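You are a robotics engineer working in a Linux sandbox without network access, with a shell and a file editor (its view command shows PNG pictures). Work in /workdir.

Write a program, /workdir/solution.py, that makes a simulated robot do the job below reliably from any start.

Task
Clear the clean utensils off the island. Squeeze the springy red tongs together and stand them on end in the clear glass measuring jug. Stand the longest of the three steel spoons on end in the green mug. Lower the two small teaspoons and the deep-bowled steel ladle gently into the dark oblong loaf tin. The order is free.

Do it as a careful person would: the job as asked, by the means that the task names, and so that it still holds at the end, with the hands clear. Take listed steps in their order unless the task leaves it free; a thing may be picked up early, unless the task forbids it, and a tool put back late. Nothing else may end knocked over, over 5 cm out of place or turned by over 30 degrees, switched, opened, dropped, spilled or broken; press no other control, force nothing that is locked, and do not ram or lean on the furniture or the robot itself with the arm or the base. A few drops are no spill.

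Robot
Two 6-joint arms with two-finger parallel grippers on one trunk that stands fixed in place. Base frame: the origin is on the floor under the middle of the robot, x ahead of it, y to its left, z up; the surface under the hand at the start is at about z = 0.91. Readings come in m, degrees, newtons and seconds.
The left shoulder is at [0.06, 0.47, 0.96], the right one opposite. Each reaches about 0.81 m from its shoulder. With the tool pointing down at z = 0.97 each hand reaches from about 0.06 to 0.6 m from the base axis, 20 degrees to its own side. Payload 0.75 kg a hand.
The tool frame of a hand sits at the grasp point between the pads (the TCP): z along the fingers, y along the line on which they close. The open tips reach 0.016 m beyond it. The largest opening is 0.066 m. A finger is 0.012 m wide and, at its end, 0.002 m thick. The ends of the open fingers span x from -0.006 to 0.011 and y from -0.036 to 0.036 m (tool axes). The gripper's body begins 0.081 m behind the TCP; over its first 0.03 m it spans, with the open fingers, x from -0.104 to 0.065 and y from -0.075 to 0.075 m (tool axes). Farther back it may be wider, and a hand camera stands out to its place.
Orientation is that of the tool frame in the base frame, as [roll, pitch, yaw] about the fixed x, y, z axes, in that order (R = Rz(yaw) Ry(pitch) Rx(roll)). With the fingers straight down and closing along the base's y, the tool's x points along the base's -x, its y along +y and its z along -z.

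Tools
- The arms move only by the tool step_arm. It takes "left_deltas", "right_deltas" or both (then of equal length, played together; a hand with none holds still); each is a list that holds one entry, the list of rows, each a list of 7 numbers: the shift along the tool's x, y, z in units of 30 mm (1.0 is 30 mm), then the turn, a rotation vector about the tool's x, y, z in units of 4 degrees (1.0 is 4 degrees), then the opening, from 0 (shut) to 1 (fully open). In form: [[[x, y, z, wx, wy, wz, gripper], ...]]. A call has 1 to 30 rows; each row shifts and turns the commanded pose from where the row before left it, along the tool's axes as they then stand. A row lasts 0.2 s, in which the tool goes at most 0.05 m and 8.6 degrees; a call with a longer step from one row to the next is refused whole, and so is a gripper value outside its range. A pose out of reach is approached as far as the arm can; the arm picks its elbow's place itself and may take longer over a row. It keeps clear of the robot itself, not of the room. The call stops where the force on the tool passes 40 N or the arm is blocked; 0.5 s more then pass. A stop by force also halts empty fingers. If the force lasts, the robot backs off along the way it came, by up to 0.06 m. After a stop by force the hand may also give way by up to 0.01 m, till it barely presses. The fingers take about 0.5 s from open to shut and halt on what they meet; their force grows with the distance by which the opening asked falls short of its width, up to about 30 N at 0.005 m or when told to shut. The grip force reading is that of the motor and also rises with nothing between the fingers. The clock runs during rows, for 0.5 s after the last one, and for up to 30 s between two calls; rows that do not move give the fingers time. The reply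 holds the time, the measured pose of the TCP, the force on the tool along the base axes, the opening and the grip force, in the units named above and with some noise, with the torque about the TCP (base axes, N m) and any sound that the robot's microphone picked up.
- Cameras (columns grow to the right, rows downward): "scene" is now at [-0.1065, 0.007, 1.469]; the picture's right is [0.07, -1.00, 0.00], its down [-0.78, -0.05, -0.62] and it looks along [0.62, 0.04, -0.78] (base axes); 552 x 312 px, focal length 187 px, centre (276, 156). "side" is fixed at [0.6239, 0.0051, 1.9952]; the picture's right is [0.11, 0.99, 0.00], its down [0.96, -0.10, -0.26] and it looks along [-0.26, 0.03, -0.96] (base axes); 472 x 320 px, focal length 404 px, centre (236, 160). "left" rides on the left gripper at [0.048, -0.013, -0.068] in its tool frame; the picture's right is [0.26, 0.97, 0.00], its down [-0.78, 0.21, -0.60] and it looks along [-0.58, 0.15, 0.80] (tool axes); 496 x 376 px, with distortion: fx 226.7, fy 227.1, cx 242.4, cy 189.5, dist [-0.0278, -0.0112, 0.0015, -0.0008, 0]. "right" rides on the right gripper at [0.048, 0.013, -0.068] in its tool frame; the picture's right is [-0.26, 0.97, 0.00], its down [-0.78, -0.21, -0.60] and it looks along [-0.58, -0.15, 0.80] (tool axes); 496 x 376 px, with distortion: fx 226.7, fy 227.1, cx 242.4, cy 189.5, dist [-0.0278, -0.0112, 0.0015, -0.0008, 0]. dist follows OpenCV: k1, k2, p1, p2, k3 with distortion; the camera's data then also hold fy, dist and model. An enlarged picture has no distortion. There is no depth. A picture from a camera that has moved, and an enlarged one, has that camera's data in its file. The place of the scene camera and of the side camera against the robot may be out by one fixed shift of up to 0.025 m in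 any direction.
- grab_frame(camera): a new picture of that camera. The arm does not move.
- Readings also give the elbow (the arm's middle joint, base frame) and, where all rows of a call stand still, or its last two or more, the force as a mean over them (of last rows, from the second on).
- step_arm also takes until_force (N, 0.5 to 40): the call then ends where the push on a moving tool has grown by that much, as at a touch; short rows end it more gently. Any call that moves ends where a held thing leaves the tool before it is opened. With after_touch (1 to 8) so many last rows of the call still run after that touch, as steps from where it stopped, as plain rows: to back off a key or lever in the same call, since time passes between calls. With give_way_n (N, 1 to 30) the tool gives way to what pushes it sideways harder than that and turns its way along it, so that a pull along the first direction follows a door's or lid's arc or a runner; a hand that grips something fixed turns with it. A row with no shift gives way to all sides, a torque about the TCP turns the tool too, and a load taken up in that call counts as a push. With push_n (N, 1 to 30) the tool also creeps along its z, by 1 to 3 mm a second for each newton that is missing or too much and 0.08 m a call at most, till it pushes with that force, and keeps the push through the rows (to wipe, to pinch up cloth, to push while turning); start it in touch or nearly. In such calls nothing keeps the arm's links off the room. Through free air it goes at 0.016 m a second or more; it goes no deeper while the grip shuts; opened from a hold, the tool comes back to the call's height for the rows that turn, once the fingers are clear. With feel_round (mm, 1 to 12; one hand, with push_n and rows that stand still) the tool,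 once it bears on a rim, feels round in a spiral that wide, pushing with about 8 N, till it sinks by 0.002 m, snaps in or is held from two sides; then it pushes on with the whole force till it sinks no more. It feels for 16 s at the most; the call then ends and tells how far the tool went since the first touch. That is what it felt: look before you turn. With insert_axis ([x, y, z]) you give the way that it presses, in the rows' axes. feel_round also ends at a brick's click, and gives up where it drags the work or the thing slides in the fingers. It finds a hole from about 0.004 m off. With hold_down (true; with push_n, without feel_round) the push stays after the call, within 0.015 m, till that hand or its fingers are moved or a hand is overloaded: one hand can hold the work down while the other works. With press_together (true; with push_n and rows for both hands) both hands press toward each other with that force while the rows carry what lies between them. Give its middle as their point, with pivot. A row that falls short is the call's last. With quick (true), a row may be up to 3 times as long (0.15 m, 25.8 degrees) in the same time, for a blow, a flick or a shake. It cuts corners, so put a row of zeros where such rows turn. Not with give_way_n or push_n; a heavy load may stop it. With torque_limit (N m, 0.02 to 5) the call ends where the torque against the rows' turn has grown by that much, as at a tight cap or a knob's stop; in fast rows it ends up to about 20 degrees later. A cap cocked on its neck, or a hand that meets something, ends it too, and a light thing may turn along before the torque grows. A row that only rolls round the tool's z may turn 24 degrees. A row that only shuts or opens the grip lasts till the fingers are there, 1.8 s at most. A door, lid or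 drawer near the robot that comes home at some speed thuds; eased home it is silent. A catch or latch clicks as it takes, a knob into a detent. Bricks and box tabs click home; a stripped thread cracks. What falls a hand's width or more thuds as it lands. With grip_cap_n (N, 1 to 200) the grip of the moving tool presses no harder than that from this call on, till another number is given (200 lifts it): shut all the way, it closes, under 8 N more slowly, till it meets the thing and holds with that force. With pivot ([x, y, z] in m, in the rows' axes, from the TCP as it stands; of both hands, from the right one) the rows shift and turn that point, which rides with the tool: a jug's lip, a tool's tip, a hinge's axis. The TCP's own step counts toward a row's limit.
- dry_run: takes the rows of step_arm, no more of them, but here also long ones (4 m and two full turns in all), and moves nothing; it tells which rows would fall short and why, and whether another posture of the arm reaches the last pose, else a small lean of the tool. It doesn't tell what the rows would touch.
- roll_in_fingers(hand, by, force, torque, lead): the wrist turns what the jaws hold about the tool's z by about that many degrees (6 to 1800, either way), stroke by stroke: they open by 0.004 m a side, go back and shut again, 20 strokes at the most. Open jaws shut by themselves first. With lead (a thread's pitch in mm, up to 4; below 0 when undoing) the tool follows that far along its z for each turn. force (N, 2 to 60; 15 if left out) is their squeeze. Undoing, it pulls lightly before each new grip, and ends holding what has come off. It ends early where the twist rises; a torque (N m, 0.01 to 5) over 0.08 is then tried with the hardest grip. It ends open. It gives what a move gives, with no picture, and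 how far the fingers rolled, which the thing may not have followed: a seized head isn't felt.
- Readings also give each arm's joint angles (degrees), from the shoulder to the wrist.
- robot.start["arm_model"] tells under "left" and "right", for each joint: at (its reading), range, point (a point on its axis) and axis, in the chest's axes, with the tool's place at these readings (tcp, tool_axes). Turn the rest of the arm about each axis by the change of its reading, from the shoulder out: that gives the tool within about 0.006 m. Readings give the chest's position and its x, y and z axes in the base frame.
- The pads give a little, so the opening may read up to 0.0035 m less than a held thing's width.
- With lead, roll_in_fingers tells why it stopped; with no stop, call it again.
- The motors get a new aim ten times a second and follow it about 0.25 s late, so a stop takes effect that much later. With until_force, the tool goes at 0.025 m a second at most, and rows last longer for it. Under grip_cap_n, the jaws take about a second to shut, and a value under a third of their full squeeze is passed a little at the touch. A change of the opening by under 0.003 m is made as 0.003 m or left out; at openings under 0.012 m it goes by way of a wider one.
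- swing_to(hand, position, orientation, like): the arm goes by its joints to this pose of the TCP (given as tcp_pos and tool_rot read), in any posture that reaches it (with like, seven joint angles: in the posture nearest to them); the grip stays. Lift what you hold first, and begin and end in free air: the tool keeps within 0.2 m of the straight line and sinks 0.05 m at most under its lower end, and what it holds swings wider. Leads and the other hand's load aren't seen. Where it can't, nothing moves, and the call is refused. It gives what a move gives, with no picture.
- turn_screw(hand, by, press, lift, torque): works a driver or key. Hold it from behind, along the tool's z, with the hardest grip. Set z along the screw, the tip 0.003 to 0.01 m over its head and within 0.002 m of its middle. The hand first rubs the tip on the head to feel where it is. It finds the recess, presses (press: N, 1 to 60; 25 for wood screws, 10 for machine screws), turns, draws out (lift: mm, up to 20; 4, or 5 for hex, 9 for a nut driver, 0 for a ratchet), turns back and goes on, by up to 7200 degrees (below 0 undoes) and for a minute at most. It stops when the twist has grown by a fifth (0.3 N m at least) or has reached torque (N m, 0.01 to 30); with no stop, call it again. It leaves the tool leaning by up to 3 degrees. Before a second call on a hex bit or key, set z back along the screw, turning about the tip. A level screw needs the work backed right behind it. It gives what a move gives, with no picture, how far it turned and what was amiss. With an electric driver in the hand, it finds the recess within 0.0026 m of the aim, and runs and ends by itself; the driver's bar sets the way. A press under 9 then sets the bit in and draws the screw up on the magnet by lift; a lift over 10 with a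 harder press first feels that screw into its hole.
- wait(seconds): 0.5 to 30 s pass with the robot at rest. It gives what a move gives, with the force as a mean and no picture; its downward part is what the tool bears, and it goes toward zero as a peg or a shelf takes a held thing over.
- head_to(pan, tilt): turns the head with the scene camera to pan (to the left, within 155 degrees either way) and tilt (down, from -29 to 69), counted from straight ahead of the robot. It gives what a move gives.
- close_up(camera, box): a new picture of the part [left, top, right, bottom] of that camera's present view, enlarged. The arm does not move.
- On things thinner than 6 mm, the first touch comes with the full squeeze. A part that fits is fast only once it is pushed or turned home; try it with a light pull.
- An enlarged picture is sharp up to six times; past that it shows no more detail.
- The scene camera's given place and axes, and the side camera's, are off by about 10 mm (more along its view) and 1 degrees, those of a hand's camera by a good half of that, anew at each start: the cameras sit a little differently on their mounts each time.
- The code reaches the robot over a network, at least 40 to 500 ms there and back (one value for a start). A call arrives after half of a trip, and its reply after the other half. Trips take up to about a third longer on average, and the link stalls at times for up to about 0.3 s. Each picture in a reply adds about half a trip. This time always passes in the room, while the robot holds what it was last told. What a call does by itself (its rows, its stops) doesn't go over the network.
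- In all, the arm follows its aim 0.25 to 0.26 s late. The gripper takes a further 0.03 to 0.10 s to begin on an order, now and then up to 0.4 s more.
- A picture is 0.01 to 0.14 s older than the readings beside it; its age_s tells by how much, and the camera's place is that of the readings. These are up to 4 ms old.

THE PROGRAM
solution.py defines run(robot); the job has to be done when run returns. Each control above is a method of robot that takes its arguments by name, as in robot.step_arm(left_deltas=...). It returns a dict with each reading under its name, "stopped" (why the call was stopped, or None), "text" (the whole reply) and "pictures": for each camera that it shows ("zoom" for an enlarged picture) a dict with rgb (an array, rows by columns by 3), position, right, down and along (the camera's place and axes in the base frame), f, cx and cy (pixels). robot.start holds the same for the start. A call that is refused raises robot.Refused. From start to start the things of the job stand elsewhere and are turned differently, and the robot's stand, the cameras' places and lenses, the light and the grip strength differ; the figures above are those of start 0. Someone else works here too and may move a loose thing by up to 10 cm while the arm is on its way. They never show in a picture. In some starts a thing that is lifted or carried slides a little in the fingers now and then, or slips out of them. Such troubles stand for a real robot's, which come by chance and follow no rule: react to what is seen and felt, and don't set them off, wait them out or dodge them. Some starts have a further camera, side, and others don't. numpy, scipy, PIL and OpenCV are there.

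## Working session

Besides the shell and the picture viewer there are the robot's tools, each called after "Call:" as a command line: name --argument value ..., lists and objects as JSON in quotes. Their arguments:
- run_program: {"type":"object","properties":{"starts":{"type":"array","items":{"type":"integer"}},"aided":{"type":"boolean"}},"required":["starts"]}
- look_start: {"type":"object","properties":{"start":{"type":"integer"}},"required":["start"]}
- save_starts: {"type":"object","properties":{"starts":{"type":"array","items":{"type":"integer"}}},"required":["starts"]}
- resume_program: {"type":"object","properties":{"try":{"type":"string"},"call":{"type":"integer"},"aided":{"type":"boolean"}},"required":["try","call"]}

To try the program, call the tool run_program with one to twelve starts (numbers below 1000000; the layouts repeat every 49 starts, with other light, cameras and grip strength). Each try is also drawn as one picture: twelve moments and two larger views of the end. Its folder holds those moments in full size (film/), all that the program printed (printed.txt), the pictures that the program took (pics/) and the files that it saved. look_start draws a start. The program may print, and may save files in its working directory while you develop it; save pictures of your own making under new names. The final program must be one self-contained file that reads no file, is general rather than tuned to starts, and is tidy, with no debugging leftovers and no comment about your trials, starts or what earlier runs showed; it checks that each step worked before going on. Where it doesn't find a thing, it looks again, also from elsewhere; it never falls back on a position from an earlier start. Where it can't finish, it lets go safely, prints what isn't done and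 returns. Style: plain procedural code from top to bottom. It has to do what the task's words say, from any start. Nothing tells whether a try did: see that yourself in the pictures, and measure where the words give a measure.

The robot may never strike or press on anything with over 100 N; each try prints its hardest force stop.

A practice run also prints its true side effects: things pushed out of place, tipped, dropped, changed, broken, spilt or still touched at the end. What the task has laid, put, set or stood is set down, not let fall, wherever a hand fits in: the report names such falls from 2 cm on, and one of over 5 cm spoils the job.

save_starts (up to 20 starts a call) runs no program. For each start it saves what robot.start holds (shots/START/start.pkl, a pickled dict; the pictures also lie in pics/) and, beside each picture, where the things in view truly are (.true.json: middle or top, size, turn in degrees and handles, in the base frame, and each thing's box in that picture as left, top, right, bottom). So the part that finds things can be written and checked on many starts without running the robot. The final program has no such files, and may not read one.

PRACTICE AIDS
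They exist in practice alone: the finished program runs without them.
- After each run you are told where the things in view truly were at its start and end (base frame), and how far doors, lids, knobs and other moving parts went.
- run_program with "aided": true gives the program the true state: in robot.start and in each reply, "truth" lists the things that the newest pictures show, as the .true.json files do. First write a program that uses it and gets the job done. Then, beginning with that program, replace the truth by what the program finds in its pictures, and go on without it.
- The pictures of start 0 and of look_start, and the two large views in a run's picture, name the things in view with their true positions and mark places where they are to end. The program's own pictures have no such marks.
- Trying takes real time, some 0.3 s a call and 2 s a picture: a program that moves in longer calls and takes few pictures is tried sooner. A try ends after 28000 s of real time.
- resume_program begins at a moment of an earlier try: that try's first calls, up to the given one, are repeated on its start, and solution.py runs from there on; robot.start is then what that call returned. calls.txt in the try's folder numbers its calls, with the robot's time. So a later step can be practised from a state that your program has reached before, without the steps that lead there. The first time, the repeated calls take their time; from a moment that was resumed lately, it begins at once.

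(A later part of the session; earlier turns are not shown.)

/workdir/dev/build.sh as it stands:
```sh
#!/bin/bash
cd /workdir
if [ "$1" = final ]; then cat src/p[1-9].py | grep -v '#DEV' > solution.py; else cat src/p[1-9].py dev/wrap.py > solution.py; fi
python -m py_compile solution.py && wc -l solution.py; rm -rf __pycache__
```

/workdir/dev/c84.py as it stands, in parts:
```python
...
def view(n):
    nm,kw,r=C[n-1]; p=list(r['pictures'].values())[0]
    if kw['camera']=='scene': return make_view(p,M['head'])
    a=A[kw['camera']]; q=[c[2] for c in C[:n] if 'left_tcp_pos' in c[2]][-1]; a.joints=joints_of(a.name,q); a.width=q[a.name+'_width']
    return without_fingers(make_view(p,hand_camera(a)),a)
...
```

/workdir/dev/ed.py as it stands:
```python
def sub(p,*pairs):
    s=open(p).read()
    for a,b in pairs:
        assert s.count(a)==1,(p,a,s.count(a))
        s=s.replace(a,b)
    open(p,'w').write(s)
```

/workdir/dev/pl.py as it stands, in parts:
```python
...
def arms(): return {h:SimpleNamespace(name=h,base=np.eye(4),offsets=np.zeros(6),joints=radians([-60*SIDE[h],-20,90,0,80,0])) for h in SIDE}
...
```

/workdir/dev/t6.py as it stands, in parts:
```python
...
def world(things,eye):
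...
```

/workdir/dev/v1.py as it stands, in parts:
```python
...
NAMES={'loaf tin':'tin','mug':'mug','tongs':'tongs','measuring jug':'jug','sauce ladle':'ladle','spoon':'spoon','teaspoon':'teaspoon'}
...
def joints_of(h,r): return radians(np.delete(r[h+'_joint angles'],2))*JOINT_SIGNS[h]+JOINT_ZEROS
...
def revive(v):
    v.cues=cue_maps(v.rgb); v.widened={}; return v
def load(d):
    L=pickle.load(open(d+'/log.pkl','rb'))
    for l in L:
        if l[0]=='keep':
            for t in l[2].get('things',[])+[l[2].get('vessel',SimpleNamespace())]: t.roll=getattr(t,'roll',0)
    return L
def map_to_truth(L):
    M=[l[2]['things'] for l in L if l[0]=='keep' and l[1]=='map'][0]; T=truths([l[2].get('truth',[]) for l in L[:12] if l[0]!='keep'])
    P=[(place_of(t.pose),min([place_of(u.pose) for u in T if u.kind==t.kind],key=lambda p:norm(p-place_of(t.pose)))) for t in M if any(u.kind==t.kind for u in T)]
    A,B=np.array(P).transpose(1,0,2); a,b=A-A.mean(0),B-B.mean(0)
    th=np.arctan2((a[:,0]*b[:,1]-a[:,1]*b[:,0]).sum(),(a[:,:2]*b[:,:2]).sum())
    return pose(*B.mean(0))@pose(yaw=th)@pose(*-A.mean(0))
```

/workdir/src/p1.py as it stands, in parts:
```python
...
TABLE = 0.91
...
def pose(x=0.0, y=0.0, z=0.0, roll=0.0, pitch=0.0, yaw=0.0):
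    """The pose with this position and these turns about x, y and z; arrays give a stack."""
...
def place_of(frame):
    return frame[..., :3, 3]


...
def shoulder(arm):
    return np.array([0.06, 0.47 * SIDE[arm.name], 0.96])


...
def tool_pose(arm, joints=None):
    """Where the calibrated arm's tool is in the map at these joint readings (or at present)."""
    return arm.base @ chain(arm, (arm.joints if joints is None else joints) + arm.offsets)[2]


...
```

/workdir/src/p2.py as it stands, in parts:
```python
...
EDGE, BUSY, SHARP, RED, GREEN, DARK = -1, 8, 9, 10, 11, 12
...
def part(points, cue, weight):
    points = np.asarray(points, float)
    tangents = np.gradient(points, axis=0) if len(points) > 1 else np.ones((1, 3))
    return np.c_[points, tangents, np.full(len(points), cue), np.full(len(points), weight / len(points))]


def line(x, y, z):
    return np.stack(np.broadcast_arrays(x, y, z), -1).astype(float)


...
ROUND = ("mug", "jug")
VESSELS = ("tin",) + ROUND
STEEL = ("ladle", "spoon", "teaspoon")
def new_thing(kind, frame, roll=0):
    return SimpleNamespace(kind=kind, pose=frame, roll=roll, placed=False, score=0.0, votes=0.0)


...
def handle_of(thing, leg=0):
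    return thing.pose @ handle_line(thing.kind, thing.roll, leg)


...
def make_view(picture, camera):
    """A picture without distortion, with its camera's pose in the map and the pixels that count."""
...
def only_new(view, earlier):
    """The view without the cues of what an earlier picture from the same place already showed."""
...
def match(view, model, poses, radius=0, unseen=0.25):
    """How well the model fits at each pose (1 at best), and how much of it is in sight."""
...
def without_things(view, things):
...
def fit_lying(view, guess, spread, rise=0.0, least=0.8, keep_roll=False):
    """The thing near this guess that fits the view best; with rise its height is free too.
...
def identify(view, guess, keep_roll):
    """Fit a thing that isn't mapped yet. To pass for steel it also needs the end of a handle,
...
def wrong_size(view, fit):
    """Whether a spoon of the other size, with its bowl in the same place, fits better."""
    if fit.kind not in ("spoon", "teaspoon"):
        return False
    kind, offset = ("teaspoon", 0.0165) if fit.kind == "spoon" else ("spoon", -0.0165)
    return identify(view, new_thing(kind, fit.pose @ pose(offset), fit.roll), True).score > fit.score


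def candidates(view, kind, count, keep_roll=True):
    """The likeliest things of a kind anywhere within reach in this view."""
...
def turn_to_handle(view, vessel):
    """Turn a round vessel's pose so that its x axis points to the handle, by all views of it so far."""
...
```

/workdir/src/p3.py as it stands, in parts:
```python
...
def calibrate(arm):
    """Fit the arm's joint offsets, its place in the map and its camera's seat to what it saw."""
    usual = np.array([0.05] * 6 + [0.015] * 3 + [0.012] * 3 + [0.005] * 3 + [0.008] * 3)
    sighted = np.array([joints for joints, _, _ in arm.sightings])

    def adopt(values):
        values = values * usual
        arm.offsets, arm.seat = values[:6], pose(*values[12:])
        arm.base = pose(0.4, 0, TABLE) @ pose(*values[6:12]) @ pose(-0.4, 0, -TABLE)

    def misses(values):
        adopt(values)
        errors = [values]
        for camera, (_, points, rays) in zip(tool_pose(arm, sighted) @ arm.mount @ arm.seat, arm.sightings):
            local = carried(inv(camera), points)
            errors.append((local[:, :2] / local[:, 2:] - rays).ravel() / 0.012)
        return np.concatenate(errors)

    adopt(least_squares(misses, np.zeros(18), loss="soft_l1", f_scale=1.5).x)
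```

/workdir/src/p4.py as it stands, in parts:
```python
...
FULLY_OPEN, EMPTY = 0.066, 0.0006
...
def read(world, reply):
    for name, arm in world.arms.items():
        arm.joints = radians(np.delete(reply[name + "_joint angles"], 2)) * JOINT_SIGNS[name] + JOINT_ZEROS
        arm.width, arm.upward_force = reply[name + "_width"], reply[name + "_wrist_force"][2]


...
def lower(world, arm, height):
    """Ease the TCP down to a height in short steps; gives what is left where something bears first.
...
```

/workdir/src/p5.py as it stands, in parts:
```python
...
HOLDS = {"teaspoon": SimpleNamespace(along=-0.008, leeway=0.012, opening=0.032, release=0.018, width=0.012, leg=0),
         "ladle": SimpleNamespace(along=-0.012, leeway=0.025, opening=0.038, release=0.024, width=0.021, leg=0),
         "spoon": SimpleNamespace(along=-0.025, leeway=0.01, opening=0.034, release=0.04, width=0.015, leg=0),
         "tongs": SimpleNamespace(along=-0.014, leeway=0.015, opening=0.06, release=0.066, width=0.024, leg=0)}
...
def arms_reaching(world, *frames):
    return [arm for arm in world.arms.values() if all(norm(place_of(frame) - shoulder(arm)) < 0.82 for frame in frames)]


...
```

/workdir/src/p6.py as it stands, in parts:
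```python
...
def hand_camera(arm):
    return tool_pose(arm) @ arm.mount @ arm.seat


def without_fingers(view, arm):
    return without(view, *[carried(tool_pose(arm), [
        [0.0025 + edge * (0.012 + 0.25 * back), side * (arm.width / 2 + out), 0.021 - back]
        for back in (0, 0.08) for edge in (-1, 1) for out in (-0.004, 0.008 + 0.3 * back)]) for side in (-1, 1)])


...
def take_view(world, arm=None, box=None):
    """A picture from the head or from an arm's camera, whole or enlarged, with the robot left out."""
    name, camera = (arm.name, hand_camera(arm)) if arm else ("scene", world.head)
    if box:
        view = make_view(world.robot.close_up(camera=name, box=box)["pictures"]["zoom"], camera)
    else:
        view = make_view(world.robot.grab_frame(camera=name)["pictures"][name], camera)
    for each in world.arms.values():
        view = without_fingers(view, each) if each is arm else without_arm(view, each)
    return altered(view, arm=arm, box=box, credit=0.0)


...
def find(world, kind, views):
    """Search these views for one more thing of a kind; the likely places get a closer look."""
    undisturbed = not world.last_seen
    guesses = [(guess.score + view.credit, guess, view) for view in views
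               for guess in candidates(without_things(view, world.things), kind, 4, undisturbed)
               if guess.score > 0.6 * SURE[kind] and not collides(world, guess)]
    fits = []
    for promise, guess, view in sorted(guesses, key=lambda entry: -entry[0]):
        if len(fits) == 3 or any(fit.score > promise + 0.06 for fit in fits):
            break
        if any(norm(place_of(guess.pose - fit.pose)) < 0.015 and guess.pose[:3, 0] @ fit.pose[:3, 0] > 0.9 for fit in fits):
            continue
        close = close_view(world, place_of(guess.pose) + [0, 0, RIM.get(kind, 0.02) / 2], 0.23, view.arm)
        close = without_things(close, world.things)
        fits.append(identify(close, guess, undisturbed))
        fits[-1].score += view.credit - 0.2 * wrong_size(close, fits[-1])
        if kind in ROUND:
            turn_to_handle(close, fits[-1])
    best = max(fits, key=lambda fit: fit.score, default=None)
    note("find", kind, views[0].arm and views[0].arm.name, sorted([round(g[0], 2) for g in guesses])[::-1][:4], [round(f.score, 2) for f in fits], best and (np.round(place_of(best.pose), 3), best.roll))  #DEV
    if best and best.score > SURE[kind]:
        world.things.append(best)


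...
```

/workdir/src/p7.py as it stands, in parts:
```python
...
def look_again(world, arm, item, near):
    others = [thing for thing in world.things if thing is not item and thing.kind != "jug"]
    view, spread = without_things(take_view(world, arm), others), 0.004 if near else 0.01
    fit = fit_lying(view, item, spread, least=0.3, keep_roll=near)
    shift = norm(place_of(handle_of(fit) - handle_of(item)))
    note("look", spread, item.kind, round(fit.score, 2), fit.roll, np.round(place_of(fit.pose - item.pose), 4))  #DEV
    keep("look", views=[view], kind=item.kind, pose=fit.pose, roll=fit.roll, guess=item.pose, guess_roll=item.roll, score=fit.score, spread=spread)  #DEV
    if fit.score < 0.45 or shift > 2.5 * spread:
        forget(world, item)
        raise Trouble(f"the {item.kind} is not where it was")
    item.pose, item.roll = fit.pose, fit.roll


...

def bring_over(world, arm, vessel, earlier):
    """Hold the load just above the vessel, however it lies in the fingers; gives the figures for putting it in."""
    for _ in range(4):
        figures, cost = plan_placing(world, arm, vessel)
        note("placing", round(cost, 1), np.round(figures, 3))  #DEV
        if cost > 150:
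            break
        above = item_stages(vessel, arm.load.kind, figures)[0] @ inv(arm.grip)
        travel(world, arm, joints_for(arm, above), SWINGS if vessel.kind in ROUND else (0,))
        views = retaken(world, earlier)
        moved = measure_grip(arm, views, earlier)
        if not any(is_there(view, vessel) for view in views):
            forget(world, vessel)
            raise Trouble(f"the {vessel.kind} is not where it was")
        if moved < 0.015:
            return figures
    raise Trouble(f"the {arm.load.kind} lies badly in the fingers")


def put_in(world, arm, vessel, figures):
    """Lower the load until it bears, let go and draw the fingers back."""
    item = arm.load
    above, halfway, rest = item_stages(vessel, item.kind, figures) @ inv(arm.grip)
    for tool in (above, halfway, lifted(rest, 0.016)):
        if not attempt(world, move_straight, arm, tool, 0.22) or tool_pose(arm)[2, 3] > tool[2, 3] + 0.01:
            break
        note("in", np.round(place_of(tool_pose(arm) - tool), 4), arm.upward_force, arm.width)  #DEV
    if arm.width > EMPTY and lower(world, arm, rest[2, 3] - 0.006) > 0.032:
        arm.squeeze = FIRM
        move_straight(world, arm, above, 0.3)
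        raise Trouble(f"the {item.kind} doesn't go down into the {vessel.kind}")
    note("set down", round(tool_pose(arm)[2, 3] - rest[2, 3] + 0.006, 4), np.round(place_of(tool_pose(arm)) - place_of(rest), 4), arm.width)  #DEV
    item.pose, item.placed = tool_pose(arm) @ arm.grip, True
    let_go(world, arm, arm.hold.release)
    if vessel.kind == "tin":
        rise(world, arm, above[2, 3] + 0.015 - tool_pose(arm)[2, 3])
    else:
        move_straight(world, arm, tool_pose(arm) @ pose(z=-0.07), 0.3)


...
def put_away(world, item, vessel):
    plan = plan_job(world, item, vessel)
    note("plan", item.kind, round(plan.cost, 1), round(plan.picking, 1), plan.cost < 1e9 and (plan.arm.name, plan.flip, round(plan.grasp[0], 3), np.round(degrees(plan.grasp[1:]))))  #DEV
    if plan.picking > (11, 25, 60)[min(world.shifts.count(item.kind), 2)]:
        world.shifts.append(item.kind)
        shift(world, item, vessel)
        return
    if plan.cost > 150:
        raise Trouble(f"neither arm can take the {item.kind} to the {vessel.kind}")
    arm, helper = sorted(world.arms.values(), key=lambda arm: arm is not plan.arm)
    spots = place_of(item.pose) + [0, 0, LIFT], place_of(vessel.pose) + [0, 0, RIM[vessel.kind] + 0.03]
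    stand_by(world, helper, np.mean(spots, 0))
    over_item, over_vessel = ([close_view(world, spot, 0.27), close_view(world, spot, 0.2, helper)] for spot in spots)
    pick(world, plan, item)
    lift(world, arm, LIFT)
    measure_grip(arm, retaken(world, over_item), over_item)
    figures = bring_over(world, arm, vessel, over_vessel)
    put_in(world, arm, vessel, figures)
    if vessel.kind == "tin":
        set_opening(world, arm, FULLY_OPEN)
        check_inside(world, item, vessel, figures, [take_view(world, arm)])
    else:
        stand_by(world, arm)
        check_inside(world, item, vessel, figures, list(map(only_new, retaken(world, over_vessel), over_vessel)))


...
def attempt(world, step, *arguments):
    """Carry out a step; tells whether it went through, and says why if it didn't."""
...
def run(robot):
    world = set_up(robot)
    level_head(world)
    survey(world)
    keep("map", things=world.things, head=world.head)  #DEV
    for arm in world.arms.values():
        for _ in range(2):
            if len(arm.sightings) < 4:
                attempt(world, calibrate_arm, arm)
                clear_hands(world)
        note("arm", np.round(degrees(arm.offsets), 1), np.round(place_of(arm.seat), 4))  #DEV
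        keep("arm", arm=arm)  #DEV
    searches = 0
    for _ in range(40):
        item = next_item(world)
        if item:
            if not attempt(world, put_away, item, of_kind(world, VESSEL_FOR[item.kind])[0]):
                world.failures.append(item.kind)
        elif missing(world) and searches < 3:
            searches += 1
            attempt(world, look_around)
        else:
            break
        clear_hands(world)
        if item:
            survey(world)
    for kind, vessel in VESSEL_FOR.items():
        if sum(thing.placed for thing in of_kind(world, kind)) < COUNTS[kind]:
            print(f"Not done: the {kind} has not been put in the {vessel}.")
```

View /workdir/dev/m.png

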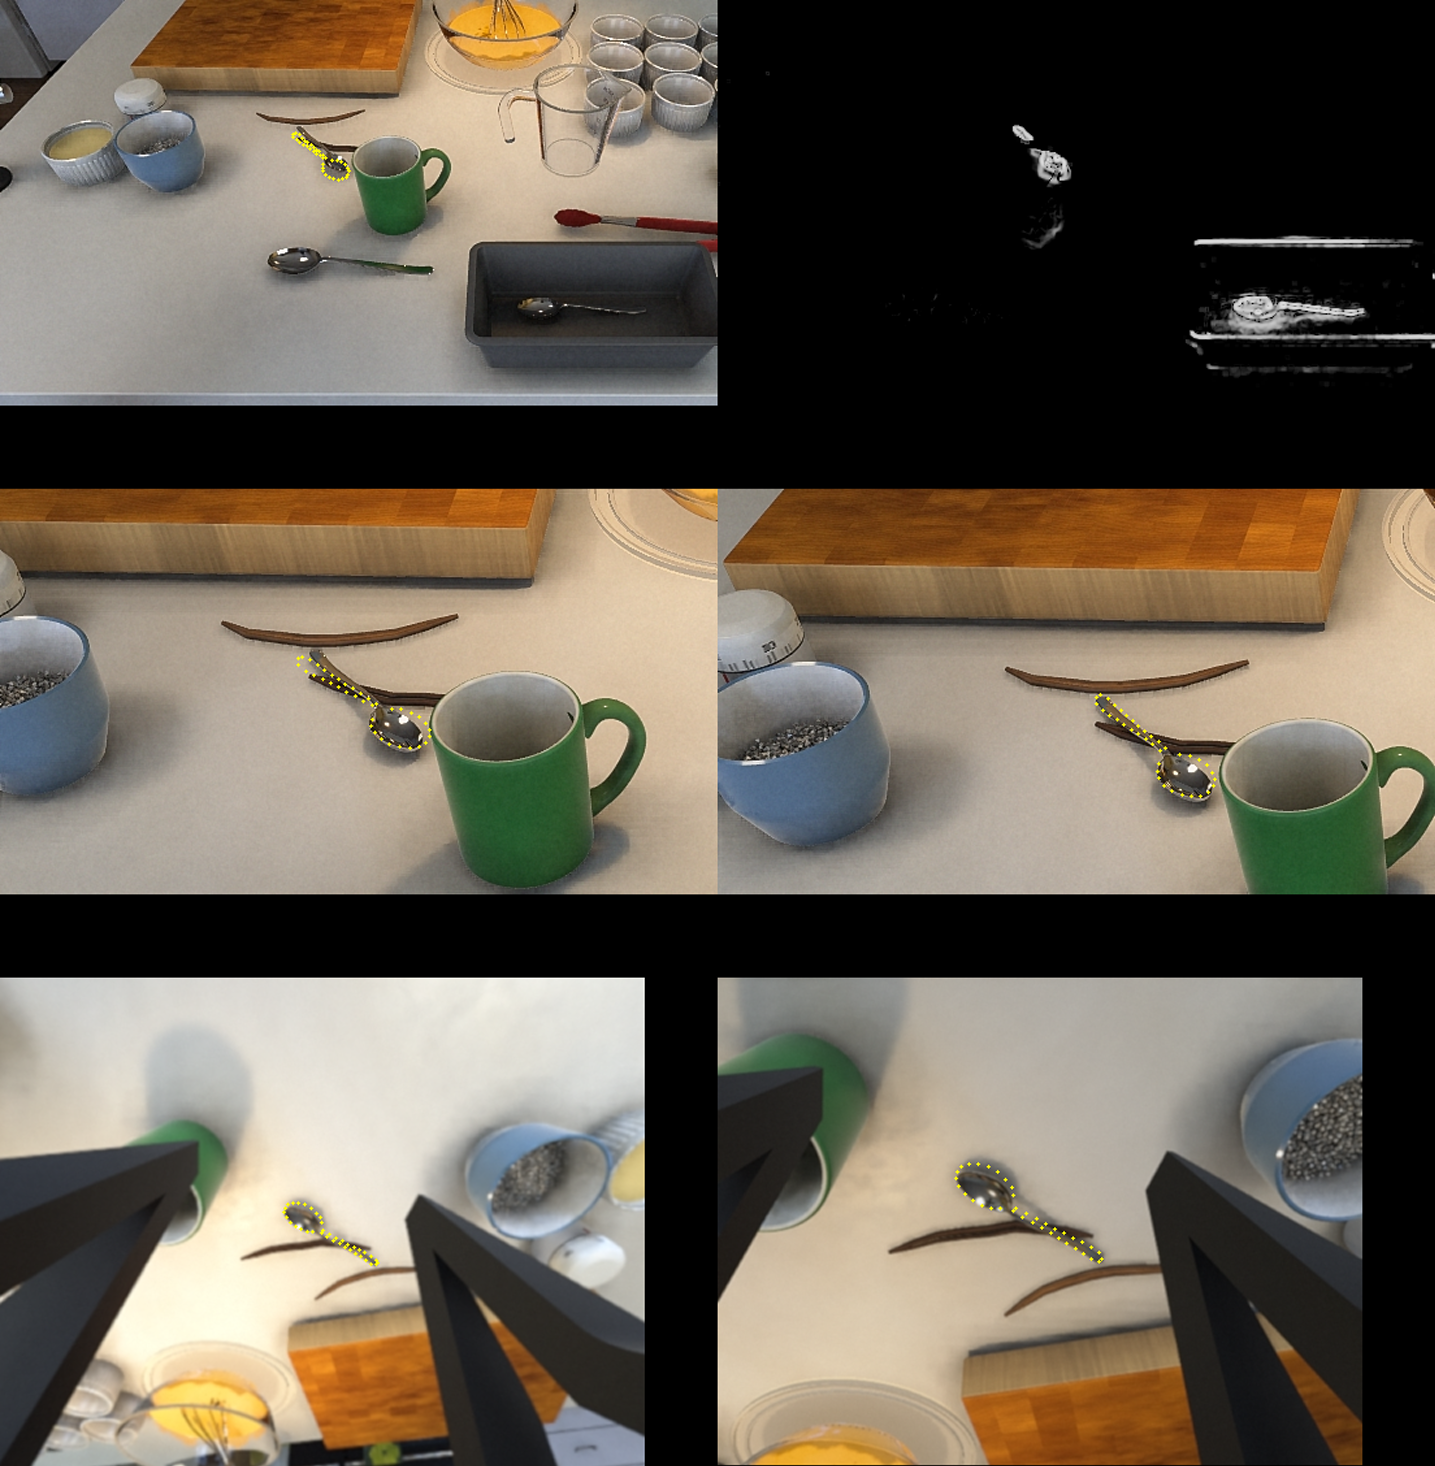

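```bash
cd /workdir && export OMP_NUM_THREADS=1; cat > dev/lit.py <<'E'
exec(open('dev/v1.py').read())
np.set_printoptions(precision=2)
def litter(view,item,alongs,cue=SHARP):
    hold=HOLDS[item.kind]
    x, y = np.mgrid[-0.008:0.009:0.004, -0.55:0.56:0.05].reshape(2, -1)
    v=without_things(view,[item])
    s,seen=match(v, part(line(x, y * hold.opening, 0.003), cue, 1), handle_of(item) @ pose(alongs), 0, 0)
    return s,seen
out=[]
for d in sorted(glob.glob('runs/01[3-6]_*')):
    L=load(d)
    for l in L:
        if l[0]=='keep' and l[1]=='look' and l[2]['spread']>0.005 and l[2]['score']>0.45:
            k=l[2]; v=revive(k['views'][0]); it=new_thing(k['kind'],k['pose'],k['roll'])
            s,seen=litter(v,it,HOLDS[it.kind].along+np.linspace(-0.04,0.04,9))
            out.append((s[4],d[5:],it.kind,s,seen[4]))
for o in sorted(out,key=lambda o:-o[0])[:25]: print(o[1],o[2],o[3],'%.2f'%o[4])
print(len(out))
L=load('runs/016_start84'); C=[l for l in L if l[0]!='keep']; X=inv(map_to_truth(L))
M=[l[2] for l in L if l[0]=='keep' and l[1]=='map'][0]; A={l[2]['arm'].name:l[2]['arm'] for l in L if l[0]=='keep' and l[1]=='arm'}
true=new_thing('teaspoon',X@pose(0.598,0.267,TABLE,yaw=radians(-142)))
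for n in (230,231):
    nm,kw,r=C[n-1]; p=list(r['pictures'].values())[0]
    a=A[kw['camera']]; q=[c[2] for c in C[:n] if 'left_tcp_pos' in c[2]][-1]; a.joints=joints_of(a.name,q); a.width=q[a.name+'_width']
    v=without_fingers(make_view(p,hand_camera(a)),a); it=fit_lying(v,true,0.006)
    print(n,litter(v,it,-0.008+np.linspace(-0.05,0.03,9)))
E
python dev/lit.py
```

```text
016_start83 ladle [0.01 0.02 0.07 0.08 0.15 0.24 0.15 0.   0.  ] 0.77
015_start71 spoon [0.   0.   0.01 0.04 0.05 0.04 0.02 0.01 0.01] 0.63
016_start83 spoon [0.   0.   0.02 0.05 0.05 0.03 0.02 0.01 0.  ] 0.64
015_start72 spoon [0.   0.01 0.04 0.05 0.05 0.05 0.04 0.02 0.01] 0.63
013_start55 teaspoon [0.   0.   0.03 0.05 0.05 0.02 0.02 0.03 0.03] 0.59
016_start85 ladle [0.   0.   0.01 0.03 0.04 0.03 0.02 0.01 0.01] 0.55
013_start63 ladle [0.02 0.01 0.02 0.03 0.04 0.04 0.04 0.   0.01] 0.58
014_start52 spoon [0.   0.01 0.03 0.05 0.04 0.02 0.01 0.   0.  ] 0.64
014_start68 spoon [0.   0.   0.01 0.03 0.03 0.02 0.   0.   0.  ] 0.65
013_start63 spoon [0.   0.01 0.04 0.04 0.03 0.01 0.   0.   0.  ] 0.63
015_start77 ladle [0.02 0.01 0.01 0.03 0.03 0.02 0.01 0.01 0.  ] 0.60
013_start66 teaspoon [0.   0.   0.01 0.02 0.03 0.02 0.   0.   0.  ] 0.57
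014_start78 ladle [0.02 0.02 0.02 0.03 0.03 0.03 0.03 0.02 0.  ] 0.61
014_start52 teaspoon [0.   0.01 0.02 0.03 0.03 0.   0.   0.   0.  ] 0.55
016_start83 ladle [0.02 0.03 0.03 0.02 0.03 0.02 0.03 0.03 0.01] 0.59
015_start79 ladle [0.03 0.03 0.03 0.03 0.03 0.02 0.01 0.01 0.01] 0.60
016_start83 teaspoon [0.   0.   0.01 0.03 0.03 0.01 0.   0.   0.01] 0.53
014_start76 ladle [0.02 0.01 0.01 0.02 0.02 0.02 0.02 0.01 0.01] 0.62
015_start74 teaspoon [0.   0.   0.   0.01 0.02 0.02 0.01 0.01 0.03] 0.58
014_start68 ladle [0.03 0.02 0.02 0.02 0.02 0.02 0.02 0.01 0.  ] 0.60
013_start66 teaspoon [0.   0.   0.01 0.02 0.02 0.01 0.   0.01 0.01] 0.57
016_start83 teaspoon [0.   0.   0.02 0.03 0.02 0.01 0.   0.01 0.03] 0.52
014_start62 spoon [0.   0.   0.01 0.01 0.02 0.01 0.   0.   0.  ] 0.62
013_start73 ladle [0.02 0.01 0.02 0.03 0.02 0.01 0.02 0.02 0.  ] 0.58
016_start81 teaspoon [0.   0.01 0.02 0.02 0.02 0.   0.   0.01 0.03] 0.63
134
230 (array([0.07, 0.07, 0.11, 0.05, 0.04, 0.03, 0.  , 0.  , 0.01], dtype=float32), array([0.21, 0.28, 0.33, 0.34, 0.35, 0.29, 0.19, 0.16, 0.11], dtype=float32))
231 (array([0.09, 0.1 , 0.17, 0.15, 0.11, 0.1 , 0.06, 0.01, 0.01], dtype=float32), array([0.33, 0.43, 0.45, 0.48, 0.46, 0.4 , 0.31, 0.23, 0.17], dtype=float32))
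```

```bash
cd /workdir && export OMP_NUM_THREADS=1; cat > dev/chg.py <<'E'
# change-view candidates for all kinds at every survey: true or false?
exec(open('dev/v1.py').read())
np.set_printoptions(precision=3)
for d in sys.argv[1:]:
    L=load(d); C=[l for l in L if l[0]!='keep']; X=inv(map_to_truth(L))
    M=[l[2] for l in L if l[0]=='keep' and l[1]=='map'][0]
    sc=[(i,l) for i,l in enumerate(C) if l[0]=='close_up' and l[1]['camera']=='scene']
    boxes=[sc[0][1][1]['box'],sc[1][1][1]['box']]
    first=[make_view(s[1][2]['pictures']['zoom'],M['head']) for s in sc[:2]]
    ves=[t for t in M['things'] if t.kind in VESSELS]
    ims=[]
    for i,l in sc[2:]:
        if l[1]['box'] in boxes and i>30:
            j=boxes.index(l[1]['box']); v=only_new(make_view(l[2]['pictures']['zoom'],M['head']),first[j])
            T=[(t['name'],X[:3,:3]@np.array(t['centre'])+X[:3,3]) for t in l[2].get('truth',[]) if 'centre' in t and t['name'] in NAMES]
            for kind in STEEL:
                cs=candidates(without_things(v,ves),kind,2,False)
                if cs:
                    c=max(cs,key=lambda c:c.score)
                    if c.score>0.25:
                        near=min(T,key=lambda t:norm((t[1]-place_of(c.pose))[:2]),default=('',np.zeros(3)))
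                        print(d[5:],i+1,j,kind,'%.2f'%c.score,place_of(c.pose)[:2],'near',near[0],'%.3f z%.3f'%(norm((near[1]-place_of(c.pose))[:2]),near[1][2]),flush=True)
E
timeout 560 python dev/chg.py runs/016_start83 runs/016_start84 runs/015_start79 runs/016_start80
```

```text
016_start83 193 0 ladle 0.43 [0.809 0.104] near spoon 0.217 z0.993
016_start83 193 0 spoon 0.31 [0.761 0.113] near spoon 0.170 z0.993
016_start83 193 0 teaspoon 0.36 [0.776 0.112] near spoon 0.185 z0.993
016_start83 194 1 ladle 0.32 [0.75  0.116] near spoon 0.159 z0.993
016_start83 194 1 spoon 0.31 [0.759 0.114] near spoon 0.168 z0.993
016_start83 194 1 teaspoon 0.43 [0.807 0.105] near spoon 0.216 z0.993
016_start83 232 0 ladle 0.44 [0.781 0.111] near spoon 0.190 z0.993
016_start83 232 0 spoon 0.31 [0.761 0.113] near spoon 0.170 z0.993
016_start83 232 0 teaspoon 0.39 [0.794 0.112] near spoon 0.202 z0.993
016_start83 233 1 ladle 0.32 [0.75  0.117] near spoon 0.159 z0.993
016_start83 233 1 spoon 0.30 [0.759 0.114] near spoon 0.168 z0.993
016_start83 233 1 teaspoon 0.40 [0.813 0.104] near spoon 0.221 z0.993
016_start83 287 0 ladle 0.45 [0.78  0.111] near spoon 0.189 z0.993
016_start83 287 0 spoon 0.31 [0.76  0.114] near spoon 0.168 z0.993
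016_start83 287 0 teaspoon 0.36 [0.794 0.112] near spoon 0.202 z0.993
016_start83 288 1 ladle 0.33 [0.75  0.116] near spoon 0.159 z0.993
016_start83 288 1 spoon 0.30 [0.759 0.114] near spoon 0.168 z0.993
016_start83 288 1 teaspoon 0.37 [0.813 0.104] near spoon 0.221 z0.993
016_start83 321 0 ladle 0.44 [0.782 0.111] near spoon 0.190 z0.993
016_start83 321 0 spoon 0.31 [0.761 0.113] near spoon 0.169 z0.993
016_start83 321 0 teaspoon 0.38 [0.794 0.112] near spoon 0.202 z0.993
016_start83 322 1 ladle 0.32 [0.75  0.116] near spoon 0.159 z0.993
016_start83 322 1 spoon 0.31 [0.759 0.113] near spoon 0.168 z0.993
016_start83 322 1 teaspoon 0.37 [0.813 0.104] near spoon 0.221 z0.993
016_start84 108 0 spoon 0.33 [0.597 0.272] near teaspoon 0.007 z0.917
016_start84 108 0 teaspoon 0.36 [0.596 0.267] near teaspoon 0.002 z0.917
016_start84 109 1 teaspoon 0.44 [0.596 0.268] near teaspoon 0.003 z0.917
016_start84 147 0 spoon 0.35 [0.602 0.274] near teaspoon 0.010 z0.917
016_start84 148 1 teaspoon 0.45 [0.596 0.268] near teaspoon 0.003 z0.917
016_start84 187 0 ladle 0.36 [0.625 0.123] near spoon 0.144 z0.993
016_start84 187 0 spoon 0.48 [0.657 0.112] near teaspoon 0.166 z0.917
016_start84 187 0 teaspoon 0.47 [0.679 0.11 ] near teaspoon 0.176 z0.917
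016_start84 188 1 ladle 0.36 [0.625 0.122] near spoon 0.144 z0.993
016_start84 188 1 spoon 0.46 [0.657 0.111] near teaspoon 0.166 z0.917
016_start84 188 1 teaspoon 0.36 [0.682 0.107] near teaspoon 0.180 z0.917
016_start84 225 0 ladle 0.36 [0.624 0.123] near spoon 0.144 z0.993
016_start84 225 0 spoon 0.48 [0.657 0.112] near teaspoon 0.166 z0.917
016_start84 225 0 teaspoon 0.47 [0.679 0.11 ] near teaspoon 0.176 z0.917
016_start84 226 1 ladle 0.36 [0.624 0.122] near spoon 0.144 z0.993
016_start84 226 1 spoon 0.46 [0.658 0.111] near teaspoon 0.166 z0.917
016_start84 226 1 teaspoon 0.36 [0.682 0.107] near teaspoon 0.180 z0.917
015_start79 98 0 ladle 0.26 [0.323 0.022] near teaspoon 0.046 z0.917
015_start79 98 0 teaspoon 0.62 [0.327 0.069] near teaspoon 0.002 z0.917
015_start79 99 1 ladle 0.27 [0.325 0.021] near teaspoon 0.047 z0.917
015_start79 99 1 teaspoon 0.61 [0.326 0.069] near teaspoon 0.002 z0.917
015_start79 207 0 ladle 0.37 [0.828 0.071] near spoon 0.199 z0.993
015_start79 207 0 spoon 0.38 [0.802 0.07 ] near spoon 0.173 z0.993
015_start79 207 0 teaspoon 0.36 [0.812 0.07 ] near spoon 0.183 z0.993
015_start79 208 1 ladle 0.40 [0.813 0.071] near spoon 0.184 z0.993
015_start79 208 1 spoon 0.40 [0.799 0.07 ] near spoon 0.171 z0.993
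015_start79 208 1 teaspoon 0.37 [0.815 0.07 ] near spoon 0.186 z0.993
015_start79 242 0 ladle 0.39 [0.816 0.071] near spoon 0.187 z0.993
015_start79 242 0 spoon 0.38 [0.802 0.07 ] near spoon 0.173 z0.993
015_start79 242 0 teaspoon 0.36 [0.813 0.07 ] near spoon 0.184 z0.993
015_start79 243 1 ladle 0.34 [0.833 0.071] near spoon 0.204 z0.993
015_start79 243 1 spoon 0.40 [0.799 0.07 ] near spoon 0.171 z0.993
015_start79 243 1 teaspoon 0.37 [0.815 0.07 ] near spoon 0.186 z0.993
016_start80 194 0 spoon 0.31 [0.79  0.192] near spoon 0.160 z0.993
016_start80 195 1 spoon 0.33 [0.791 0.193] near spoon 0.161 z0.993
016_start80 234 0 spoon 0.32 [0.79  0.193] near spoon 0.161 z0.993
016_start80 234 0 teaspoon 0.35 [0.807 0.192] near spoon 0.177 z0.993
016_start80 235 1 spoon 0.33 [0.791 0.193] near spoon 0.161 z0.993
016_start80 235 1 teaspoon 0.34 [0.815 0.194] near spoon 0.186 z0.993
```

```bash
cd /workdir && export OMP_NUM_THREADS=1; cp -r src old/src016; cat dev/ed.py; python - <<'E'
exec(open('dev/ed.py').read())
sub('src/p6.py',
('''    """Search these views for one more thing of a kind; the likely places get a closer look."""''',
 '''    """Search these views for one more thing of a kind; the likely places get a closer look.
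    What has come to lie among other things may show better in a view of the changes alone."""'''),
('''        fits.append(identify(close, guess, undisturbed))
        fits[-1].score += view.credit - 0.2 * wrong_size(close, fits[-1])
        if kind in ROUND:
            turn_to_handle(close, fits[-1])
''','''        fit = identify(close, guess, undisturbed)
        if view.credit and kind in STEEL and guess.score > fit.score + 0.05:
            fit, close = guess, view
        fit.score += view.credit - 0.2 * wrong_size(close, fit)
        if kind in ROUND:
            turn_to_handle(close, fit)
        fits.append(fit)
'''))
sub('src/p7.py',
('''    if fit.score < 0.45 or shift > 2.5 * spread:''','''    if fit.score < (0.33 if item.kind in world.failures else 0.45) or shift > 2.5 * spread:'''),
('''def bring_over(world, arm, vessel, earlier):''','''def bring_over(world, arm, vessel, earlier, limit):'''),
('''        if cost > 150:
            break
        above''','''        if cost > limit:
            break
        above'''),
('''or tool_pose(arm)[2, 3] > tool[2, 3] + 0.01:
            break
''','''or tool_pose(arm)[2, 3] > tool[2, 3] + 0.01:
            attempt(world, rise, arm, tool_pose(arm)[2, 3] - tool[2, 3] + 0.004)
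            break
'''),
('''    if arm.width > EMPTY and lower(world, arm, rest[2, 3] - 0.006) > 0.032:
''','''    left = lower(world, arm, rest[2, 3] - 0.006) if arm.width > EMPTY else 0
    if left > 0.032 and arm.width > EMPTY:
'''),
('''    figures = bring_over(world, arm, vessel, over_vessel)''','''    figures = bring_over(world, arm, vessel, over_vessel, plan.cost + 20 if vessel.kind == "tin" else 150)'''),
('''            print(f"Not done: the {kind} has not been put in the {vessel}.")''','''            print(f"Not done: putting the {kind} in the {vessel}.")'''))
E
for d in runs/01[2-6]_*; do awk -v d=$d '$2=="sighting"{n[$3]++; q[$3]+=$4; if($4>0.29&&$5>=10) ok[$3]++} END{printf "%s L %d/%d %.2f R %d/%d %.2f\n", d, ok["left"],n["left"],q["left"]/n["left"],ok["right"],n["right"],q["right"]/n["right"]}' $d/notes.txt; done
```

```text
def sub(p,*pairs):
    s=open(p).read()
    for a,b in pairs:
        assert s.count(a)==1,(p,a,s.count(a))
        s=s.replace(a,b)
    open(p,'w').write(s)
runs/012_start53 L 6/6 0.44 R 6/6 0.52
runs/012_start57 L 6/6 0.49 R 6/6 0.51
runs/012_start58 L 6/6 0.51 R 6/6 0.51
runs/012_start60 L 6/6 0.48 R 6/6 0.51
runs/012_start67 L 6/6 0.44 R 6/6 0.52
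runs/013_start55 L 6/6 0.47 R 6/6 0.50
runs/013_start56 L 6/6 0.50 R 6/6 0.56
runs/013_start60 L 6/6 0.48 R 6/6 0.49
runs/013_start63 L 6/6 0.46 R 6/6 0.46
runs/013_start66 L 6/6 0.48 R 6/6 0.49
runs/013_start73 L 6/6 0.47 R 6/6 0.53
runs/014_start50 L 6/6 0.47 R 6/6 0.47
runs/014_start52 L 6/6 0.48 R 6/6 0.51
runs/014_start62 L 6/6 0.43 R 6/6 0.54
runs/014_start68 L 6/6 0.51 R 6/6 0.52
runs/014_start76 L 6/6 0.49 R 6/6 0.51
runs/014_start78 L 6/6 0.49 R 6/6 0.55
runs/015_start71 L 6/6 0.46 R 6/6 0.52
runs/015_start72 L 6/6 0.48 R 6/6 0.48
runs/015_start74 L 6/6 0.44 R 6/6 0.49
runs/015_start75 L 4/6 0.35 R 6/6 0.37
runs/015_start77 L 6/6 0.48 R 6/6 0.51
runs/015_start79 L 6/6 0.52 R 6/6 0.52
runs/016_start75 L 6/6 0.43 R 6/6 0.53
runs/016_start80 L 6/6 0.48 R 6/6 0.48
runs/016_start81 L 6/6 0.49 R 6/6 0.52
runs/016_start83 L 6/6 0.47 R 6/6 0.50
runs/016_start84 L 6/6 0.46 R 6/6 0.54
runs/016_start85 L 6/6 0.47 R 6/6 0.51
```

```bash
cd /workdir && export OMP_NUM_THREADS=1; python - <<'E'
exec(open('dev/ed.py').read())
sub('src/p5.py',
('''    return [arm for arm in world.arms.values() if all(norm(place_of(frame) - shoulder(arm)) < 0.82 for frame in frames)]''',
'''    return [arm for arm in world.arms.values()
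            if is_calibrated(arm) and all(norm(place_of(frame) - shoulder(arm)) < 0.82 for frame in frames)]'''))
sub('src/p3.py',
('''    adopt(least_squares(misses, np.zeros(18), loss="soft_l1", f_scale=1.5).x)
''','''    adopt(least_squares(misses, np.zeros(18), loss="soft_l1", f_scale=1.5).x)


def is_calibrated(arm):
    return len(arm.sightings) >= 4
'''))
sub('src/p7.py',
('''            if len(arm.sightings) < 4:''','''            if world.things and not is_calibrated(arm):'''))
E
dev/build.sh
```

```text
1484 solution.py
```

Call:
run_program --starts '[83,84,86,87,88,89]' --aided true

```text
start 83: the program ran to its end; ended at 376 s after 236 calls; force stops 0; side effects: none; picture: runs/017_start83/film.png
truly, at the start (base frame, m): tongs middle [0.405, -0.185, 0.925], turned 90.0 degrees; measuring jug top [0.58, -0.08, 0.917], turned -90.0 degrees; spoon middle [0.393, 0.197, 0.919], turned 2.0 degrees; mug top [0.573, 0.104, 0.917], turned 10.0 degrees; teaspoon middle [0.469, 0.057, 0.917], turned 104.0 degrees; loaf tin middle [0.3, -0.08, 0.945], turned -90.0 degrees; teaspoon middle [0.29, 0.28, 0.917], turned 168.0 degrees; sauce ladle middle [0.508, -0.307, 0.94], turned -114.0 degrees; sugar bowl middle [0.545, 0.45, 0.946], turned -90.0 degrees; baked custard middle [0.56, 0.565, 0.934], turned -60.0 degrees; kitchen torch middle [0.535, 0.669, 0.98], turned -70.0 degrees; measuring jug middle [0.58, -0.057, 0.969], turned -90.0 degrees; kitchen timer dial middle [0.665, 0.53, 0.958], turned to 0.0 degrees (shut 0.0, open 355.0); kitchen timer middle [0.665, 0.53, 0.927], turned -100.0 degrees; mug middle [0.591, 0.107, 0.957], turned 10.0 degrees
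truly, at the end (base frame, m): tongs middle [0.624, -0.077, 1.049], turned -161.0 degrees; measuring jug top [0.58, -0.08, 0.917], turned -90.0 degrees; spoon middle [0.596, 0.093, 0.994], turned 139.0 degrees; mug top [0.572, 0.106, 0.917], turned 12.0 degrees; teaspoon middle [0.323, -0.079, 0.921], turned 88.0 degrees; loaf tin middle [0.301, -0.08, 0.945], turned -90.0 degrees; teaspoon middle [0.278, -0.079, 0.921], turned -90.0 degrees; sauce ladle middle [0.311, -0.075, 0.943], turned -90.0 degrees; sugar bowl middle [0.545, 0.45, 0.946], turned -90.0 degrees; baked custard middle [0.56, 0.565, 0.934], turned -60.0 degrees; kitchen torch middle [0.535, 0.669, 0.98], turned -70.0 degrees
truly, parts that move: kitchen timer dial turns from 0 (shut) to 355 (open) degrees: 0 at the start, 0 to 0 on the way, 0 at the end; torch gas knob turns from 0 (shut) to 90 (open) degrees: 0 at the start, 0 to 0 on the way, 0 at the end

start 84: the program ran to its end; ended at 422 s after 264 calls; force stops 1, the hardest at 40 N; side effects: none; picture: runs/017_start84/film.png
truly, at the start (base frame, m): tongs middle [0.405, -0.185, 0.925], turned 90.0 degrees; measuring jug top [0.58, -0.08, 0.917], turned -90.0 degrees; spoon middle [0.381, 0.185, 0.919], turned 88.0 degrees; mug top [0.47, 0.145, 0.917], turned -65.0 degrees; teaspoon middle [0.499, 0.233, 0.917], turned 179.0 degrees; loaf tin middle [0.3, -0.08, 0.945], turned -90.0 degrees; teaspoon middle [0.319, 0.305, 0.917], turned 83.0 degrees; sauce ladle middle [0.52, -0.363, 0.94], turned 73.0 degrees; mug middle [0.478, 0.129, 0.957], turned -65.0 degrees; measuring jug middle [0.58, -0.057, 0.969], turned -90.0 degrees; split vanilla pod middle [0.605, 0.229, 0.912], turned -98.0 degrees
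truly, at the end (base frame, m): tongs middle [0.608, -0.086, 1.052], turned -170.0 degrees; measuring jug top [0.58, -0.08, 0.917], turned -90.0 degrees; spoon middle [0.477, 0.127, 0.993], turned 121.0 degrees; mug top [0.466, 0.151, 0.917], turned -69.0 degrees; teaspoon middle [0.28, -0.081, 0.921], turned -94.0 degrees; loaf tin middle [0.301, -0.081, 0.945], turned -90.0 degrees; teaspoon middle [0.316, -0.081, 0.921], turned 87.0 degrees; sauce ladle middle [0.288, -0.08, 0.942], turned 95.0 degrees; sugar bowl middle [0.545, 0.45, 0.946], turned -90.0 degrees; baked custard middle [0.56, 0.565, 0.934], turned -60.0 degrees; kitchen torch middle [0.535, 0.669, 0.98], turned -70.0 degrees; mug middle [0.472, 0.135, 0.957], turned -69.0 degrees
truly, parts that move: torch gas knob turns from 0 (shut) to 90 (open) degrees: 0 at the start, 0 to 0 on the way, 0 at the end; torch igniter slides from 0 (shut) to 5 (open) mm: -0 at the start, -0 to -0 on the way, -0 at the end; kitchen timer dial turns from 0 (shut) to 355 (open) degrees: 0 at the start, 0 to 0 on the way, 0 at the end
Setback: the teaspoon is not where it was.
Setback: the tongs is not where it was.

start 86: the program ran to its end; ended at 416 s after 229 calls; force stops 0; side effects: none; picture: runs/017_start86/film.png
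truly, at the start (base frame, m): tongs middle [0.405, -0.135, 0.925], turned 90.0 degrees; spoon middle [0.478, 0.267, 0.919], turned 9.0 degrees; mug top [0.635, 0.151, 0.917], turned 156.0 degrees; teaspoon middle [0.466, 0.143, 0.917], turned -97.0 degrees; loaf tin middle [0.3, -0.03, 0.945], turned -90.0 degrees; teaspoon middle [0.281, 0.321, 0.917], turned 55.0 degrees; sauce ladle middle [0.514, -0.206, 0.94], turned 115.0 degrees; mug middle [0.619, 0.158, 0.957], turned 156.0 degrees; measuring jug middle [0.58, -0.007, 0.969], turned -90.0 degrees; split vanilla pod middle [0.605, 0.279, 0.912], turned -98.0 degrees
truly, at the end (base frame, m): tongs middle [0.603, -0.031, 1.053], turned -155.0 degrees; spoon middle [0.659, 0.138, 0.993], turned 143.0 degrees; mug top [0.635, 0.151, 0.917], turned 156.0 degrees; teaspoon middle [0.316, -0.03, 0.921], turned -90.0 degrees; loaf tin middle [0.301, -0.031, 0.945], turned -90.0 degrees; teaspoon middle [0.288, -0.032, 0.921], turned 89.0 degrees; sauce ladle middle [0.316, -0.031, 0.94], turned 87.0 degrees; sugar bowl middle [0.545, 0.5, 0.946], turned -90.0 degrees
truly, parts that move: torch gas knob turns from 0 (shut) to 90 (open) degrees: 0 at the start, 0 to 0 on the way, 0 at the end; kitchen timer dial turns from 0 (shut) to 355 (open) degrees: 0 at the start, 0 to 0 on the way, 0 at the end

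start 87: the program ran to its end; ended at 622 s after 377 calls; force stops 0; side effects: none; picture: runs/017_start87/film.png
truly, at the start (base frame, m): tongs middle [0.455, -0.235, 0.925], turned 90.0 degrees; spoon middle [0.449, 0.19, 0.919], turned 93.0 degrees; mug top [0.666, 0.064, 0.917], turned 173.0 degrees; teaspoon middle [0.558, 0.224, 0.917], turned 144.0 degrees; loaf tin middle [0.325, -0.102, 0.945], turned -88.0 degrees; teaspoon middle [0.313, 0.228, 0.917], turned -76.0 degrees; sauce ladle middle [0.553, -0.3, 0.94], turned -97.0 degrees; torch gas knob middle [0.575, 0.645, 1.058], turned to 0.0 degrees (shut 0.0, open 90.0); torch igniter middle [0.564, 0.674, 1.03], slid to -0.0 (shut 0.0, open 0.005); kitchen torch middle [0.585, 0.619, 0.98], turned -70.0 degrees; sugar bowl middle [0.595, 0.4, 0.946], turned -90.0 degrees; baked custard middle [0.61, 0.515, 0.934], turned -60.0 degrees; measuring jug middle [0.63, -0.107, 0.969], turned -90.0 degrees
truly, at the end (base frame, m): tongs middle [0.673, -0.142, 1.049], turned 179.0 degrees; spoon middle [0.687, 0.047, 0.993], turned 133.0 degrees; mug top [0.666, 0.064, 0.917], turned 174.0 degrees; teaspoon middle [0.355, -0.09, 0.921], turned 96.0 degrees; loaf tin middle [0.323, -0.102, 0.945], turned -88.0 degrees; teaspoon middle [0.313, 0.228, 0.917], turned -76.0 degrees; sauce ladle middle [0.332, -0.097, 0.944], turned -91.0 degrees; torch gas knob middle [0.575, 0.645, 1.058], turned to 0.0 degrees (shut 0.0, open 90.0); sugar bowl middle [0.595, 0.4, 0.946], turned -90.0 degrees; torch igniter middle [0.564, 0.674, 1.03], slid to -0.0 (shut 0.0, open 0.005); kitchen torch middle [0.585, 0.619, 0.98], turned -70.0 degrees; baked custard middle [0.61, 0.515, 0.934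], turned -60.0 degrees
truly, parts that move: torch gas knob turns from 0 (shut) to 90 (open) degrees: 0 at the start, 0 to 0 on the way, 0 at the end; torch igniter slides from 0 (shut) to 5 (open) mm: -0 at the start, -0 to -0 on the way, -0 at the end; kitchen timer dial turns from 0 (shut) to 355 (open) degrees: 0 at the start, 0 to 0 on the way, 0 at the end
Setback: the fingers didn't get down beside the teaspoon.
Setback: the fingers didn't get down beside the teaspoon.
Setback: the fingers didn't get down beside the teaspoon.
Setback: the fingers didn't get down beside the teaspoon.
Setback: the fingers didn't get down beside the teaspoon.
Setback: the fingers didn't get down beside the teaspoon.
Setback: the fingers didn't get down beside the teaspoon.
Setback: the fingers didn't get down beside the teaspoon.
Setback: the fingers didn't get down beside the teaspoon.
Setback: the fingers didn't get down beside the teaspoon.
Not done: putting the teaspoon in the tin.

start 88: the program ran to its end; ended at 346 s after 233 calls; force stops 0; side effects: none; picture: runs/017_start88/film.png
truly, at the start (base frame, m): tongs middle [0.455, -0.135, 0.925], turned 90.0 degrees; measuring jug top [0.583, 0.022, 0.917], turned 78.0 degrees; spoon middle [0.434, 0.214, 0.919], turned -94.0 degrees; mug top [0.602, 0.199, 0.917], turned -52.0 degrees; teaspoon middle [0.554, 0.355, 0.917], turned -58.0 degrees; loaf tin middle [0.35, -0.03, 0.945], turned -90.0 degrees; teaspoon middle [0.363, 0.282, 0.917], turned -90.0 degrees; sauce ladle middle [0.58, -0.23, 0.94], turned 90.0 degrees; measuring jug middle [0.578, -0.001, 0.969], turned 78.0 degrees; mug middle [0.613, 0.185, 0.957], turned -52.0 degrees
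truly, at the end (base frame, m): tongs middle [0.597, 0.026, 1.053], turned -120.0 degrees; measuring jug top [0.583, 0.022, 0.917], turned 78.0 degrees; spoon middle [0.629, 0.194, 0.993], turned 177.0 degrees; mug top [0.602, 0.199, 0.917], turned -52.0 degrees; teaspoon middle [0.378, -0.037, 0.921], turned -90.0 degrees; loaf tin middle [0.349, -0.03, 0.945], turned -90.0 degrees; teaspoon middle [0.338, -0.032, 0.921], turned -90.0 degrees; sauce ladle middle [0.364, -0.033, 0.94], turned 88.0 degrees; sugar bowl middle [0.595, 0.5, 0.946], turned -90.0 degrees
truly, parts that move: torch gas knob turns from 0 (shut) to 90 (open) degrees: 0 at the start, 0 to 0 on the way, 0 at the end; kitchen timer dial turns from 0 (shut) to 355 (open) degrees: 0 at the start, 0 to 0 on the way, 0 at the end

start 89: the program ran to its end; ended at 486 s after 245 calls; force stops 0; side effects: none; picture: runs/017_start89/film.png
truly, at the start (base frame, m): tongs middle [0.454, -0.033, 0.925], turned 95.0 degrees; measuring jug top [0.634, 0.206, 0.917], turned -7.0 degrees; spoon middle [0.39, 0.33, 0.919], turned -90.0 degrees; mug top [0.556, 0.367, 0.917], turned 51.0 degrees; teaspoon middle [0.46, 0.39, 0.917], turned -90.0 degrees; loaf tin middle [0.295, -0.008, 0.945], turned -71.0 degrees; teaspoon middle [0.28, 0.363, 0.917], turned 134.0 degrees; sauce ladle middle [0.558, -0.119, 0.94], turned 87.0 degrees; mug middle [0.567, 0.381, 0.957], turned 51.0 degrees; measuring jug middle [0.611, 0.209, 0.969], turned -7.0 degrees; split vanilla pod middle [0.605, 0.429, 0.912], turned -98.0 degrees
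truly, at the end (base frame, m): tongs middle [0.658, 0.169, 1.049], turned 137.0 degrees; measuring jug top [0.634, 0.206, 0.917], turned -7.0 degrees; spoon middle [0.583, 0.369, 0.993], turned -168.0 degrees; mug top [0.556, 0.367, 0.917], turned 51.0 degrees; teaspoon middle [0.272, -0.023, 0.921], turned -72.0 degrees; loaf tin middle [0.295, -0.008, 0.945], turned -71.0 degrees; teaspoon middle [0.315, -0.008, 0.921], turned 109.0 degrees; sauce ladle middle [0.295, -0.007, 0.944], turned 109.0 degrees; mug middle [0.567, 0.381, 0.957], turned 51.0 degrees; sugar bowl middle [0.545, 0.65, 0.946], turned -90.0 degrees; split vanilla pod middle [0.605, 0.429, 0.912], turned -98.0 degrees
truly, parts that move: kitchen timer dial turns from 0 (shut) to 355 (open) degrees: 0 at the start, 0 to 0 on the way, 0 at the end
```

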